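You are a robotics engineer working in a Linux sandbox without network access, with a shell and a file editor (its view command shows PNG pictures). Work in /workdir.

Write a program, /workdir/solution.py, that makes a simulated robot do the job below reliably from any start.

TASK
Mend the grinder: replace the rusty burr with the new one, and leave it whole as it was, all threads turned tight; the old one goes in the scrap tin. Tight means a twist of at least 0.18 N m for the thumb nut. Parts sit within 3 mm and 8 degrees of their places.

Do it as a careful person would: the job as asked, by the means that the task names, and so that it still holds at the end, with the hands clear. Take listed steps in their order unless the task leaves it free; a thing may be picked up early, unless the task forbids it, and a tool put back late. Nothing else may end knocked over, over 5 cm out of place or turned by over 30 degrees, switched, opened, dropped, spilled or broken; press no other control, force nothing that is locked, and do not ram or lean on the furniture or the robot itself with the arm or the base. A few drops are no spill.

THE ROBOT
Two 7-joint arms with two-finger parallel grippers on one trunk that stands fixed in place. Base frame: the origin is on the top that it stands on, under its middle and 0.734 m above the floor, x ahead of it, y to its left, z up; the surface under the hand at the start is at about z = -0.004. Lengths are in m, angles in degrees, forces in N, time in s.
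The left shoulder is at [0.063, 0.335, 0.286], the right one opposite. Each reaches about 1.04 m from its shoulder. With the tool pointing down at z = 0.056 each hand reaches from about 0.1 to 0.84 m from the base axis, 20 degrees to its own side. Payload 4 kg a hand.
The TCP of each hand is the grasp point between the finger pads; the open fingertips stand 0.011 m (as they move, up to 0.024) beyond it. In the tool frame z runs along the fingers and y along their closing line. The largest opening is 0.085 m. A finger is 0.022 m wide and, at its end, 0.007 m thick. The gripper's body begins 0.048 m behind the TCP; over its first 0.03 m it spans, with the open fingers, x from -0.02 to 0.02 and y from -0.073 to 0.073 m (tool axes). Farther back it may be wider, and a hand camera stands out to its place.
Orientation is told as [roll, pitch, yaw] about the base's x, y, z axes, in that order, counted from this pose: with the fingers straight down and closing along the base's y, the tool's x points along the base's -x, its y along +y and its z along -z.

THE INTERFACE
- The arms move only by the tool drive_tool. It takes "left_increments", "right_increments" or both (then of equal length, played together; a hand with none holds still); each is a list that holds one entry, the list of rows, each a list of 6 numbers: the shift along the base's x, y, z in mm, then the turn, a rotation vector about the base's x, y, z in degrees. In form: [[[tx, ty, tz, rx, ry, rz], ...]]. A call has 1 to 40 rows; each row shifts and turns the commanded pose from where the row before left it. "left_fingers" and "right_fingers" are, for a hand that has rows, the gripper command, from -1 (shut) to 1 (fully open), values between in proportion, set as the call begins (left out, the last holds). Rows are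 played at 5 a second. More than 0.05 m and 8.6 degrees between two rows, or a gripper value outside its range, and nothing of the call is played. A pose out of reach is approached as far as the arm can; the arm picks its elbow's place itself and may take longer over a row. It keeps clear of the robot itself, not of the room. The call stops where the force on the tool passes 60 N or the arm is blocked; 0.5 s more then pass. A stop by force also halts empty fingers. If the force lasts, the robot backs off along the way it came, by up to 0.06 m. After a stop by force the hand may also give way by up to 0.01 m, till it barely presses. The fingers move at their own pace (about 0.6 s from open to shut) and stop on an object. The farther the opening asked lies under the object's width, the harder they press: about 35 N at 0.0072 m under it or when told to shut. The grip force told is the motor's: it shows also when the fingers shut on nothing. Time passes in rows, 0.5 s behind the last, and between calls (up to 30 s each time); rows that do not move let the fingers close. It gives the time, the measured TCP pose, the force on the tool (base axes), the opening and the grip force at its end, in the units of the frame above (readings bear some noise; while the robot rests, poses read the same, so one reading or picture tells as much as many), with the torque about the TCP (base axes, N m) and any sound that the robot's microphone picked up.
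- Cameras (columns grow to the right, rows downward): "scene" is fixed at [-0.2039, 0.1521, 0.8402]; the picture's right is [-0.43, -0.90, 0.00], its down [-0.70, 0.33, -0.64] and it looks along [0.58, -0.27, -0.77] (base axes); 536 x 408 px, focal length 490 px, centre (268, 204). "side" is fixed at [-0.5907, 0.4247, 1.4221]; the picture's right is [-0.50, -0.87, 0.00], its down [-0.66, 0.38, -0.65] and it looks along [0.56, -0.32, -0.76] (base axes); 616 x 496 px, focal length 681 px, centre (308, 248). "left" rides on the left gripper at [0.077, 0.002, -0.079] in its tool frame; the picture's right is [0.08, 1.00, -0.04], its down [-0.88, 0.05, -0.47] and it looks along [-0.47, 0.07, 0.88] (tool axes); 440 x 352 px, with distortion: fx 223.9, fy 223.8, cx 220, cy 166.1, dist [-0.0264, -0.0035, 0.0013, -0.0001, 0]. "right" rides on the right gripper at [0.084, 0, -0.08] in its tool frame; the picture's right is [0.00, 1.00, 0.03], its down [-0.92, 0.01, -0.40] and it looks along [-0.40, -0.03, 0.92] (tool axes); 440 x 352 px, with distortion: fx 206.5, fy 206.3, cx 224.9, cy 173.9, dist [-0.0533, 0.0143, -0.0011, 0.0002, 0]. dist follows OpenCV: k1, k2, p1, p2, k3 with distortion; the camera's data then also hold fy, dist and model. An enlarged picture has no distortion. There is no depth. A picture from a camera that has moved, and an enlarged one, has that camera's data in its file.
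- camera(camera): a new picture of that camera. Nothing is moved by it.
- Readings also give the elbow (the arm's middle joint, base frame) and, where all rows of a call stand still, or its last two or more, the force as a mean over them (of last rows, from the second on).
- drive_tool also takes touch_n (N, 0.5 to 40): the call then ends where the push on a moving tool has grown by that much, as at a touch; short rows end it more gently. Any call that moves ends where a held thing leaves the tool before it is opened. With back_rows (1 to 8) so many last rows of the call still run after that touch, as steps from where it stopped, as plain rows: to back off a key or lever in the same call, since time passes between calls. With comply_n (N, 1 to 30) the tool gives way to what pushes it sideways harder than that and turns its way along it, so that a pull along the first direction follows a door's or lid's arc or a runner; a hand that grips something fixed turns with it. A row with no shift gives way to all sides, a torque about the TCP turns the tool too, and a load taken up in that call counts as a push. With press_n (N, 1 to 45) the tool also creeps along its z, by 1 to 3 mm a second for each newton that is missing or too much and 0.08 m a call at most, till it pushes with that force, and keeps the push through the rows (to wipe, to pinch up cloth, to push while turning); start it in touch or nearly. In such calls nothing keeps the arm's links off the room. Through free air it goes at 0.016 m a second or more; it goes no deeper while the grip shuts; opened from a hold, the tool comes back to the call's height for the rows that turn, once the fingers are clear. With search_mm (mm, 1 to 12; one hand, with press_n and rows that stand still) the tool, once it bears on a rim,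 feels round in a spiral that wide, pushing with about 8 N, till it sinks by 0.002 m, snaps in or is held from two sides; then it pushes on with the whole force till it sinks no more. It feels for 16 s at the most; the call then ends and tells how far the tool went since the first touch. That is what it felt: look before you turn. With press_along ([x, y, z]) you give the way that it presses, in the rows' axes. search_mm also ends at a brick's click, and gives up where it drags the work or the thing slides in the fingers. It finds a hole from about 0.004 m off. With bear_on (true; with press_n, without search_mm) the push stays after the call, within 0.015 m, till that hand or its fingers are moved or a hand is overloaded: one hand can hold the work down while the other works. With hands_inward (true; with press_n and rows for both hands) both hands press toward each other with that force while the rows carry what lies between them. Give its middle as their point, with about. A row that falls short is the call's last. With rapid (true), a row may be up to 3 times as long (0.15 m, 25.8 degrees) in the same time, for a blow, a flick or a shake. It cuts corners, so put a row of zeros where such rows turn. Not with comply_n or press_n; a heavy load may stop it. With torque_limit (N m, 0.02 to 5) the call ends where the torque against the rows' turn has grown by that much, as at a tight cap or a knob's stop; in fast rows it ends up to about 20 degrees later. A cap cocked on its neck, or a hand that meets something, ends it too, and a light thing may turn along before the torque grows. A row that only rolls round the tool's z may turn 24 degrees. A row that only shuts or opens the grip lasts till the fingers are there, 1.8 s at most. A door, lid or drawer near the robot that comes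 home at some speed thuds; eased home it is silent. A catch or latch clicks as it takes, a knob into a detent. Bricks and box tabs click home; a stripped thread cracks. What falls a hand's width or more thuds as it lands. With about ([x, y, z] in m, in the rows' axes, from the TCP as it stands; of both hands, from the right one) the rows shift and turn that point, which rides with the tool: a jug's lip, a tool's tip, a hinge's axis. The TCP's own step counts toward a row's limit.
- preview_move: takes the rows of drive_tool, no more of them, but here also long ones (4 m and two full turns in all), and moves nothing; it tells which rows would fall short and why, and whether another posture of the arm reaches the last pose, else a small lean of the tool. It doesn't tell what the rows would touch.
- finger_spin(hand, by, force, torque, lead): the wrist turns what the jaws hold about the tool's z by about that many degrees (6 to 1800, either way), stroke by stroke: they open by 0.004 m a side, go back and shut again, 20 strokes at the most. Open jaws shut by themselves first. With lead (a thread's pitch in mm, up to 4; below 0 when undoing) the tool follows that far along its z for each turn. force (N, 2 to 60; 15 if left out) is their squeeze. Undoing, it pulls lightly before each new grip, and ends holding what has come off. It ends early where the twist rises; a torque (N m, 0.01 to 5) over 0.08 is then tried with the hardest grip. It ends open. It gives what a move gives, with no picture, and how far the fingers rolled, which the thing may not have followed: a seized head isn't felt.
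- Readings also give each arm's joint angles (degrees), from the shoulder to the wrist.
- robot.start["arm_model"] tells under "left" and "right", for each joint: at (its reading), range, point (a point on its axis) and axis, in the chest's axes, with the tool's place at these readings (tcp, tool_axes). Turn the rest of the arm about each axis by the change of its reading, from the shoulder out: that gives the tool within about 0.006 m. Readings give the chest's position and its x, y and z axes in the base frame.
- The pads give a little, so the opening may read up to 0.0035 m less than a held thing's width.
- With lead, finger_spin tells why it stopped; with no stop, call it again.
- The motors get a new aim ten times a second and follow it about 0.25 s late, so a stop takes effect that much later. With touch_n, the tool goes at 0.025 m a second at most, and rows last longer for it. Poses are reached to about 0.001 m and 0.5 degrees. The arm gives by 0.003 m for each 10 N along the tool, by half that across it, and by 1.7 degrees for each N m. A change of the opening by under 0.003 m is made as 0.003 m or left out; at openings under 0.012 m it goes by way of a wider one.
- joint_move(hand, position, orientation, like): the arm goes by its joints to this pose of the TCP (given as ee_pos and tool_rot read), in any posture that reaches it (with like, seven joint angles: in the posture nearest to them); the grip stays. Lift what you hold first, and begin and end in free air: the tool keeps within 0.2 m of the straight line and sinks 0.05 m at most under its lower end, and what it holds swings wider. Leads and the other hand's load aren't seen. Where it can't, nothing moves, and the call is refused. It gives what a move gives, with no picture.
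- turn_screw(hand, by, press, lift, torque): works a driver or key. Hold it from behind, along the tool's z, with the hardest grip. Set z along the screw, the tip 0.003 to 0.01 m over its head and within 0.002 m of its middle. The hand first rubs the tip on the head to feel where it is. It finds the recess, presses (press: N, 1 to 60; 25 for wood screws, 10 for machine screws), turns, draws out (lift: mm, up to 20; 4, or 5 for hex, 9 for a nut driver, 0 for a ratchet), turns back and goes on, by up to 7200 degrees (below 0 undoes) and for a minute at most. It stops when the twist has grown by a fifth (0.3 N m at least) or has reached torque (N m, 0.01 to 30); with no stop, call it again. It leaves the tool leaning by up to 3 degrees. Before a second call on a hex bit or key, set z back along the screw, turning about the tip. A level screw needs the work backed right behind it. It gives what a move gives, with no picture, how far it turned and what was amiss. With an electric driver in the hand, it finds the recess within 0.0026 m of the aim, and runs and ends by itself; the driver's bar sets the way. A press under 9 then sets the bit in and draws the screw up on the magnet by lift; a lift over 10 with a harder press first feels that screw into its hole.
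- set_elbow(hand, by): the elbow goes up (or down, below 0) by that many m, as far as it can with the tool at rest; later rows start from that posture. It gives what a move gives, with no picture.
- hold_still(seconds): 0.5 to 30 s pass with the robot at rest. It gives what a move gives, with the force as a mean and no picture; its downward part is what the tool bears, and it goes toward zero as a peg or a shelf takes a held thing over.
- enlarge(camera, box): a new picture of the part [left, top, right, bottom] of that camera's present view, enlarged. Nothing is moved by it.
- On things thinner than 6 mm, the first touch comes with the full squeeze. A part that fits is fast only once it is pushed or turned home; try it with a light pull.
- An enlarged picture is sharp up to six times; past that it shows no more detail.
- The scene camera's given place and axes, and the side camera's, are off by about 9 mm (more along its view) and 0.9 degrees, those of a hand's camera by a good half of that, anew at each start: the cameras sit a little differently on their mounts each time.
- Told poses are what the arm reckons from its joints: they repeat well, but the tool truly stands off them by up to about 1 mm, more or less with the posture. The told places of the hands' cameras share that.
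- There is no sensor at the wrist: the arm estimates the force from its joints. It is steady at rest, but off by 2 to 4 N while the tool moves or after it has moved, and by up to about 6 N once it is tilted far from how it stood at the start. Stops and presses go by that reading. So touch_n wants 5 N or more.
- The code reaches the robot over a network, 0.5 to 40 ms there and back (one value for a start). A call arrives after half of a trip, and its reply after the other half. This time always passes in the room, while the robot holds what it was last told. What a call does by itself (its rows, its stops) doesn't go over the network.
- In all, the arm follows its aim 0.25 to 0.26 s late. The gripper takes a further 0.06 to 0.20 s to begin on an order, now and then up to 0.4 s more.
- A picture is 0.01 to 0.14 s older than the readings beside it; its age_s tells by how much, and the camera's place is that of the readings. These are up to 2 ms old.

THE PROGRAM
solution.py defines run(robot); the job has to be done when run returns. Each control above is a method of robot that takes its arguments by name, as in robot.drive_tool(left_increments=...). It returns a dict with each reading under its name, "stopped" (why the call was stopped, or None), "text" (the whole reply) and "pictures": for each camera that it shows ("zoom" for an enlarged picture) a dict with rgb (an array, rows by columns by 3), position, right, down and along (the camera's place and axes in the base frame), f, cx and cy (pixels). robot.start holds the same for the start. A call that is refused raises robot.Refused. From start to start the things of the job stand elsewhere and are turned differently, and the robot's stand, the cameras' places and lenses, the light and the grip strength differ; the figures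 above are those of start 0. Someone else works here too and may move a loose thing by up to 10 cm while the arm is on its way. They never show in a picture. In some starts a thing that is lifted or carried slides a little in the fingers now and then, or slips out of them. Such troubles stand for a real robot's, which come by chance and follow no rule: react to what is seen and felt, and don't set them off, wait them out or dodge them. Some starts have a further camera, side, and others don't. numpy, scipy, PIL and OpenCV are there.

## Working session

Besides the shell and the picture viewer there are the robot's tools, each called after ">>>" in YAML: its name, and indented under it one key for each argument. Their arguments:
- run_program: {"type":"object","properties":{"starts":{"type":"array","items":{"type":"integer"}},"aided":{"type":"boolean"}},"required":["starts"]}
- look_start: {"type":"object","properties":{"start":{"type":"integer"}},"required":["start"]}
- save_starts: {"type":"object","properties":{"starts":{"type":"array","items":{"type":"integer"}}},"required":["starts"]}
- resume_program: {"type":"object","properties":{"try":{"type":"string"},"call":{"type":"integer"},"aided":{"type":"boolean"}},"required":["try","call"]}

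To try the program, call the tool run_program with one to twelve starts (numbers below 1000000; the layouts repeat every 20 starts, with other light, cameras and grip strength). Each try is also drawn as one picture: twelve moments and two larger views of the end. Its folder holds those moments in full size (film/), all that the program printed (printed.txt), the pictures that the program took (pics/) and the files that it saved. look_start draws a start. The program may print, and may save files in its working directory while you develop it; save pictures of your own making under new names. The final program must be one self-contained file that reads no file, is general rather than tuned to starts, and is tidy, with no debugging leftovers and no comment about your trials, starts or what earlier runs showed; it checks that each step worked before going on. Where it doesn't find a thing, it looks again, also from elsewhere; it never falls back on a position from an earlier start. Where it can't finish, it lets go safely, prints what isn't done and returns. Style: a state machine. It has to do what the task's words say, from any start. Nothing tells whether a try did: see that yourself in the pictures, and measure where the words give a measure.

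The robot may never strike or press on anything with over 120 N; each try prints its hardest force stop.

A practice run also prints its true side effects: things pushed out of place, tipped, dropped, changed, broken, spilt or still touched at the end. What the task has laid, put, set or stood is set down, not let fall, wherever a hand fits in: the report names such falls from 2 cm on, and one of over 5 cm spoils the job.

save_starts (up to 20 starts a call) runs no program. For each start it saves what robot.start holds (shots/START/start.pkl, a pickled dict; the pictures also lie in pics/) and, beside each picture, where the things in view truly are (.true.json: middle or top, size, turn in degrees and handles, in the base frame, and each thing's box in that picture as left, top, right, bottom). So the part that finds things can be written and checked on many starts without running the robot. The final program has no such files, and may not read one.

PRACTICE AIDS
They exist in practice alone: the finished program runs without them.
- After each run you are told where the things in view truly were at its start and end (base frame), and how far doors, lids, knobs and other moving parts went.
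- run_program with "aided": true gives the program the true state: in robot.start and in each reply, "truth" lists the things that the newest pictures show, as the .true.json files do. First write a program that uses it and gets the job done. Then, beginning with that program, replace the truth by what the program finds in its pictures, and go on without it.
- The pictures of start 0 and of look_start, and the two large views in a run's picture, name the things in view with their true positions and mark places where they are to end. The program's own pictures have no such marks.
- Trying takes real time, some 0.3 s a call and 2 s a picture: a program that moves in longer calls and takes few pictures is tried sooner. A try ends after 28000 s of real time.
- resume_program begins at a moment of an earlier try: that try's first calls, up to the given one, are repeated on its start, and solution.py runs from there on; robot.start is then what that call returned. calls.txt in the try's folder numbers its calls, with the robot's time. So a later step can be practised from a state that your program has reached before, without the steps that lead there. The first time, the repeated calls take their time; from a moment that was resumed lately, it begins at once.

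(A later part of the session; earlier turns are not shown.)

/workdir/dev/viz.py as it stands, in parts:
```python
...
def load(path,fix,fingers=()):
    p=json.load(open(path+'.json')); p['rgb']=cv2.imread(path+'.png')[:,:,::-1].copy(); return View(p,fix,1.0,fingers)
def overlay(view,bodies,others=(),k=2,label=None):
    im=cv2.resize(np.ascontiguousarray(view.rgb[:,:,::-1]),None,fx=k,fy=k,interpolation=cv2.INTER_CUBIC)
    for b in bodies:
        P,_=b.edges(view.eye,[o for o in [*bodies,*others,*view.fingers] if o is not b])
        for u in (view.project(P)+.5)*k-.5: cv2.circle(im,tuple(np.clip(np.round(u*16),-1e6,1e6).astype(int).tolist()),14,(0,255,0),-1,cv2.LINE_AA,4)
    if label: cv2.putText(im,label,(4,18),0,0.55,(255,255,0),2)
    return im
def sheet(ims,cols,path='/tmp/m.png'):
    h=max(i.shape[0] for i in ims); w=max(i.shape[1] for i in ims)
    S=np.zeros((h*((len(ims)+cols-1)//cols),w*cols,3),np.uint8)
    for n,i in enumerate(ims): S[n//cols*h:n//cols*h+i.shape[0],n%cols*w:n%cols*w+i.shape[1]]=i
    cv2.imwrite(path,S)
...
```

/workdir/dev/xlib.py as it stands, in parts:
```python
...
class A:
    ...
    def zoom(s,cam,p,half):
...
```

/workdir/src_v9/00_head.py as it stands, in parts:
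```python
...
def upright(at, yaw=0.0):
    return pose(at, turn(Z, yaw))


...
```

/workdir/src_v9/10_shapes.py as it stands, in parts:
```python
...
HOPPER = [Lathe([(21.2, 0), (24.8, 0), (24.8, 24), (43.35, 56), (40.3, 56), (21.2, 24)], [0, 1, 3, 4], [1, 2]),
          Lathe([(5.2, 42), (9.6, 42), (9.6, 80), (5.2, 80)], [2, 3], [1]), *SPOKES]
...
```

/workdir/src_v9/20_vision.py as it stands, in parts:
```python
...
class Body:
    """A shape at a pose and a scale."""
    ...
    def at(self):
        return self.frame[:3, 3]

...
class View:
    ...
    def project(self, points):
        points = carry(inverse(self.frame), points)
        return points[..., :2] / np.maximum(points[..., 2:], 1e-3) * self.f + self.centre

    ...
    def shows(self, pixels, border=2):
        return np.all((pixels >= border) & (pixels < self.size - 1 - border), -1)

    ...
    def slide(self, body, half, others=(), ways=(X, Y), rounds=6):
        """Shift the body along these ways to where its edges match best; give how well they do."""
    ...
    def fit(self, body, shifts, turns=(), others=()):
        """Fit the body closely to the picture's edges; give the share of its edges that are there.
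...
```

View /tmp/m.png

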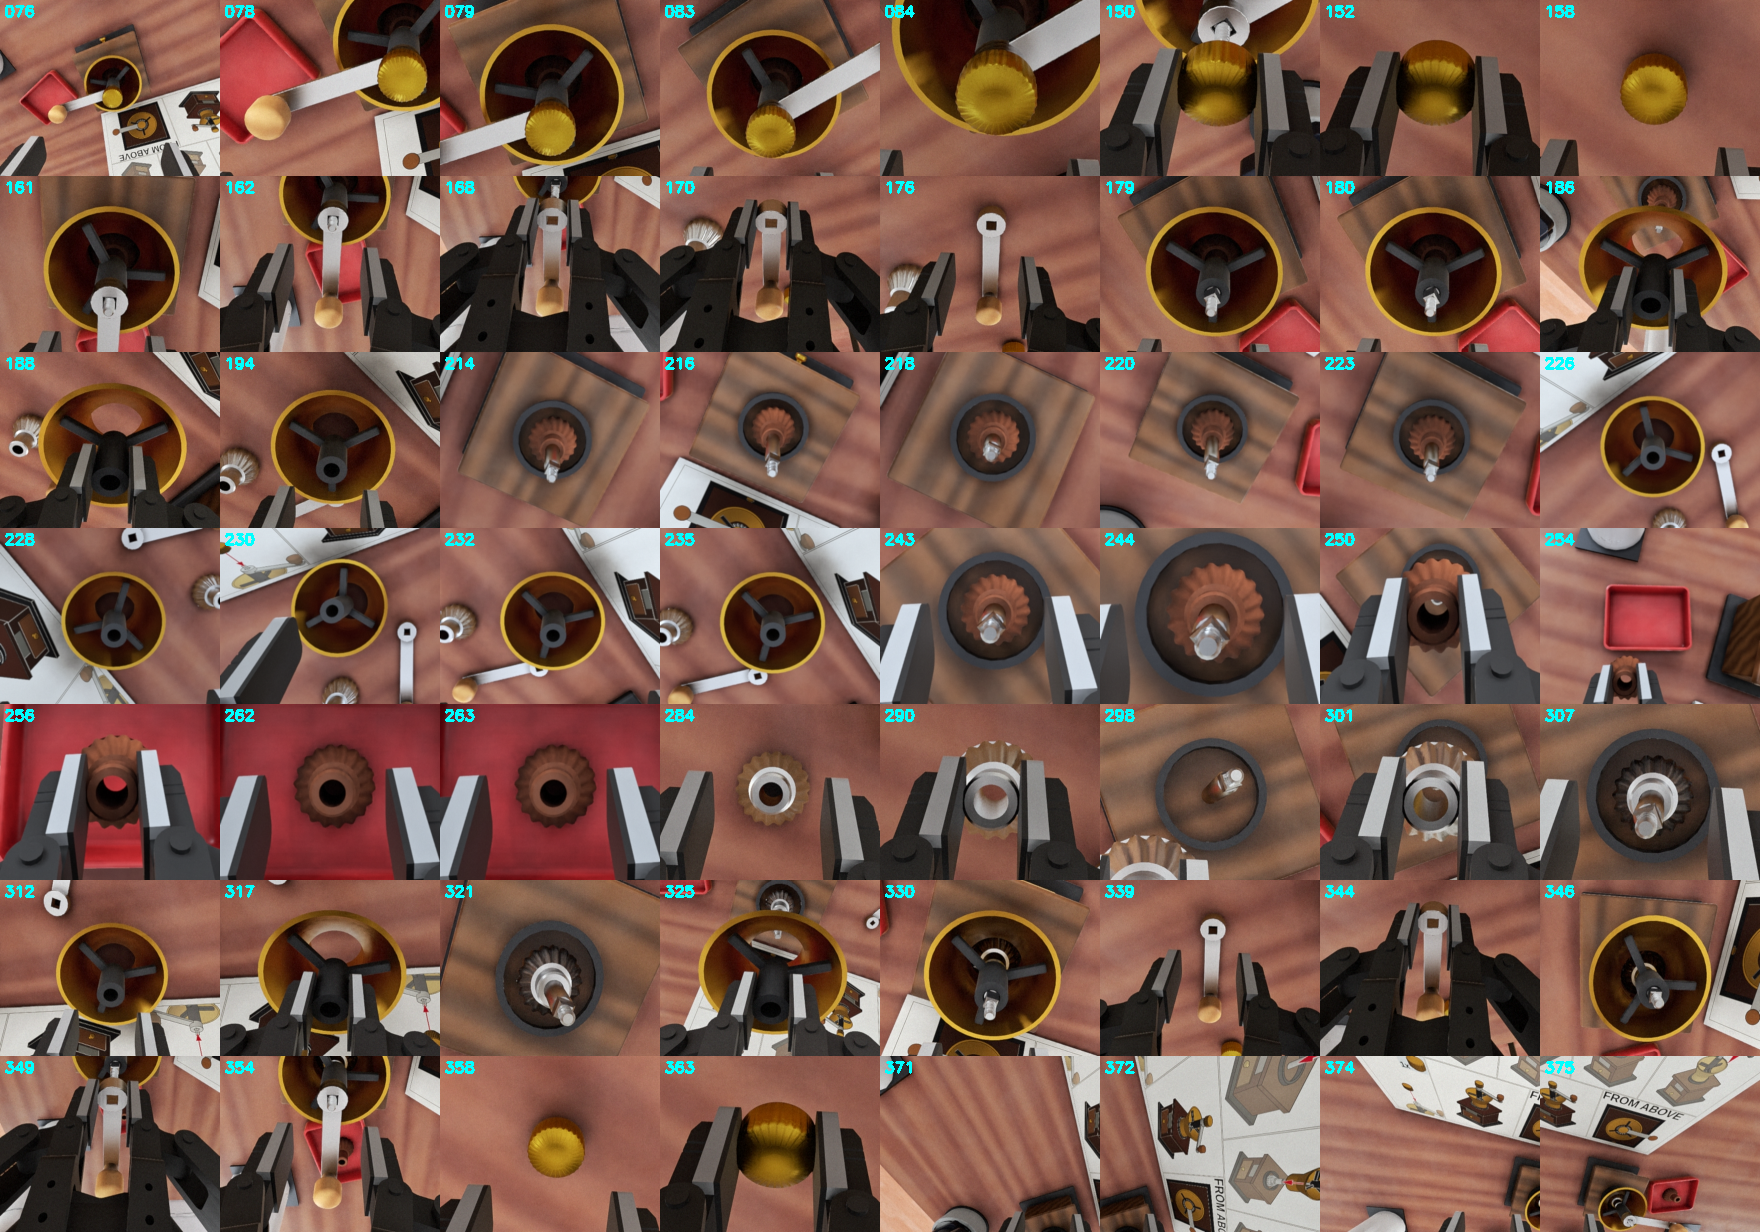

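```bash
cd /workdir/dev && cat > /tmp/c.py <<'E'
import sys; sys.path.insert(0,'/workdir/dev')
from viz import *
F=sorted(glob.glob('/workdir/runs/052_start3157/pics/*zoom.png'),key=lambda p:int(p.split('/')[-1].split('_')[0]))
ims=[]; s=1.03
for f in F:
    n=int(f.split('/')[-1][:3])
    if not (n<62 or 346<=n<=457): continue
    v=load(f[:-4],np.zeros(6)); h=Body(HOPPER[:1],upright([.210,-.077,-.004+.085*s]),s); lab=str(n)
    if v.shows(v.project(h.middle),20):
        v.slide(h,.025); sh=v.fit(h,np.diag([.002,.002,.0001])); print(n,'eye',v.eye*1000,'f %.0f'%v.f,'%.2f'%sh,h.at[:2]*1000)
    if n>=371: ims.append(cv2.resize(overlay(v,[],k=1,label=lab),(290,232),interpolation=cv2.INTER_AREA))
sheet(ims,6)
E
python /tmp/c.py
```

```text
27 eye [239.6  12.2 509.6] f 325 0.64 [210.24 -73.64]
28 eye [239.6  12.2 509.6] f 324 0.68 [210.19 -73.58]
51 eye [ 496.6 -204.5  498.8] f 304 0.53 [208.71 -78.24]
59 eye [244.7 -19.  508.2] f 304 0.57 [205.82 -79.08]
60 eye [244.7 -19.  508.1] f 302 0.58 [205.79 -79.05]
346 eye [188.4 -38.3 321.7] f 502 0.51 [210.48 -79.68]
375 eye [327.3  26.7 380.6] f 302 0.59 [208.98 -72.45]
377 eye [225.   90.8 381.1] f 304 0.61 [213.83 -75.97]
386 eye [ 496.3 -203.7  499. ] f 304 0.34 [209.69 -78.57]
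449 eye [229.9 -36.  321.1] f 520 0.84 [211.03 -84.77]
450 eye [229.9 -36.  321.1] f 343 0.81 [211.03 -84.89]
```

View /tmp/m.png

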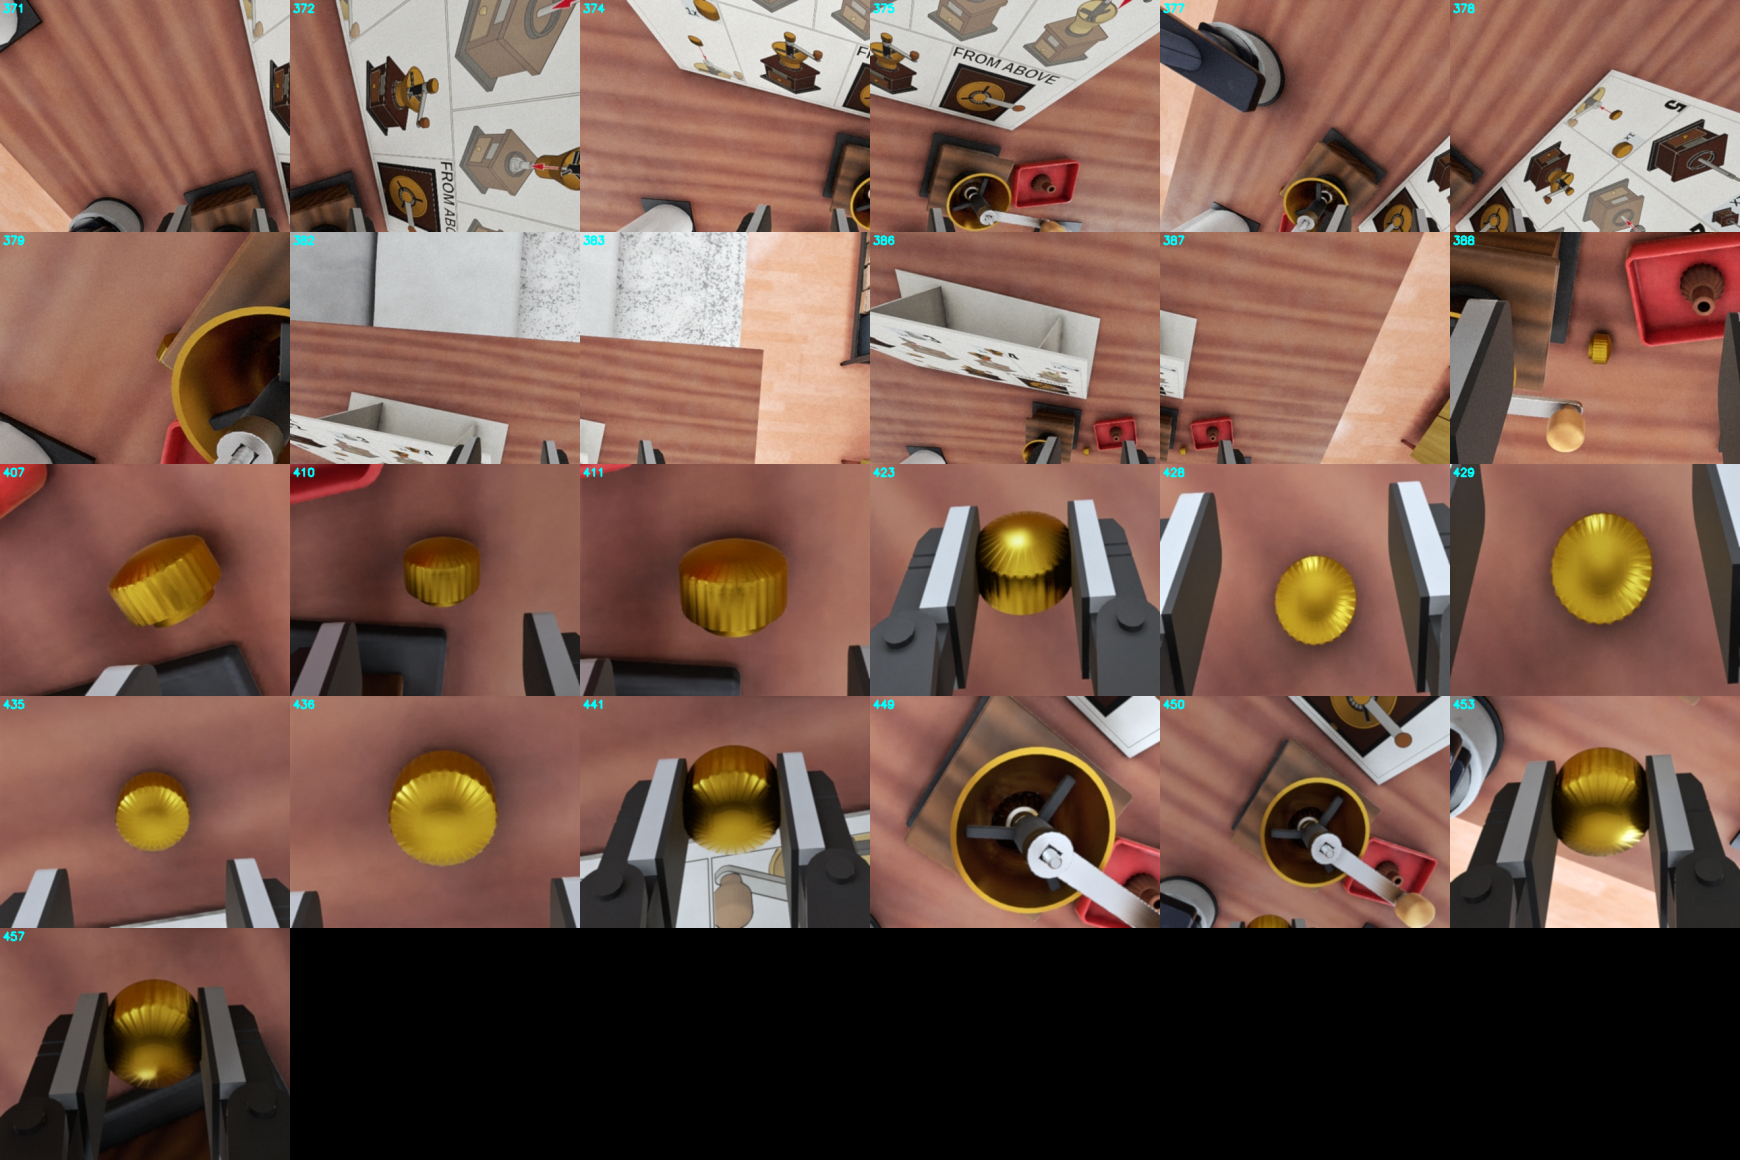

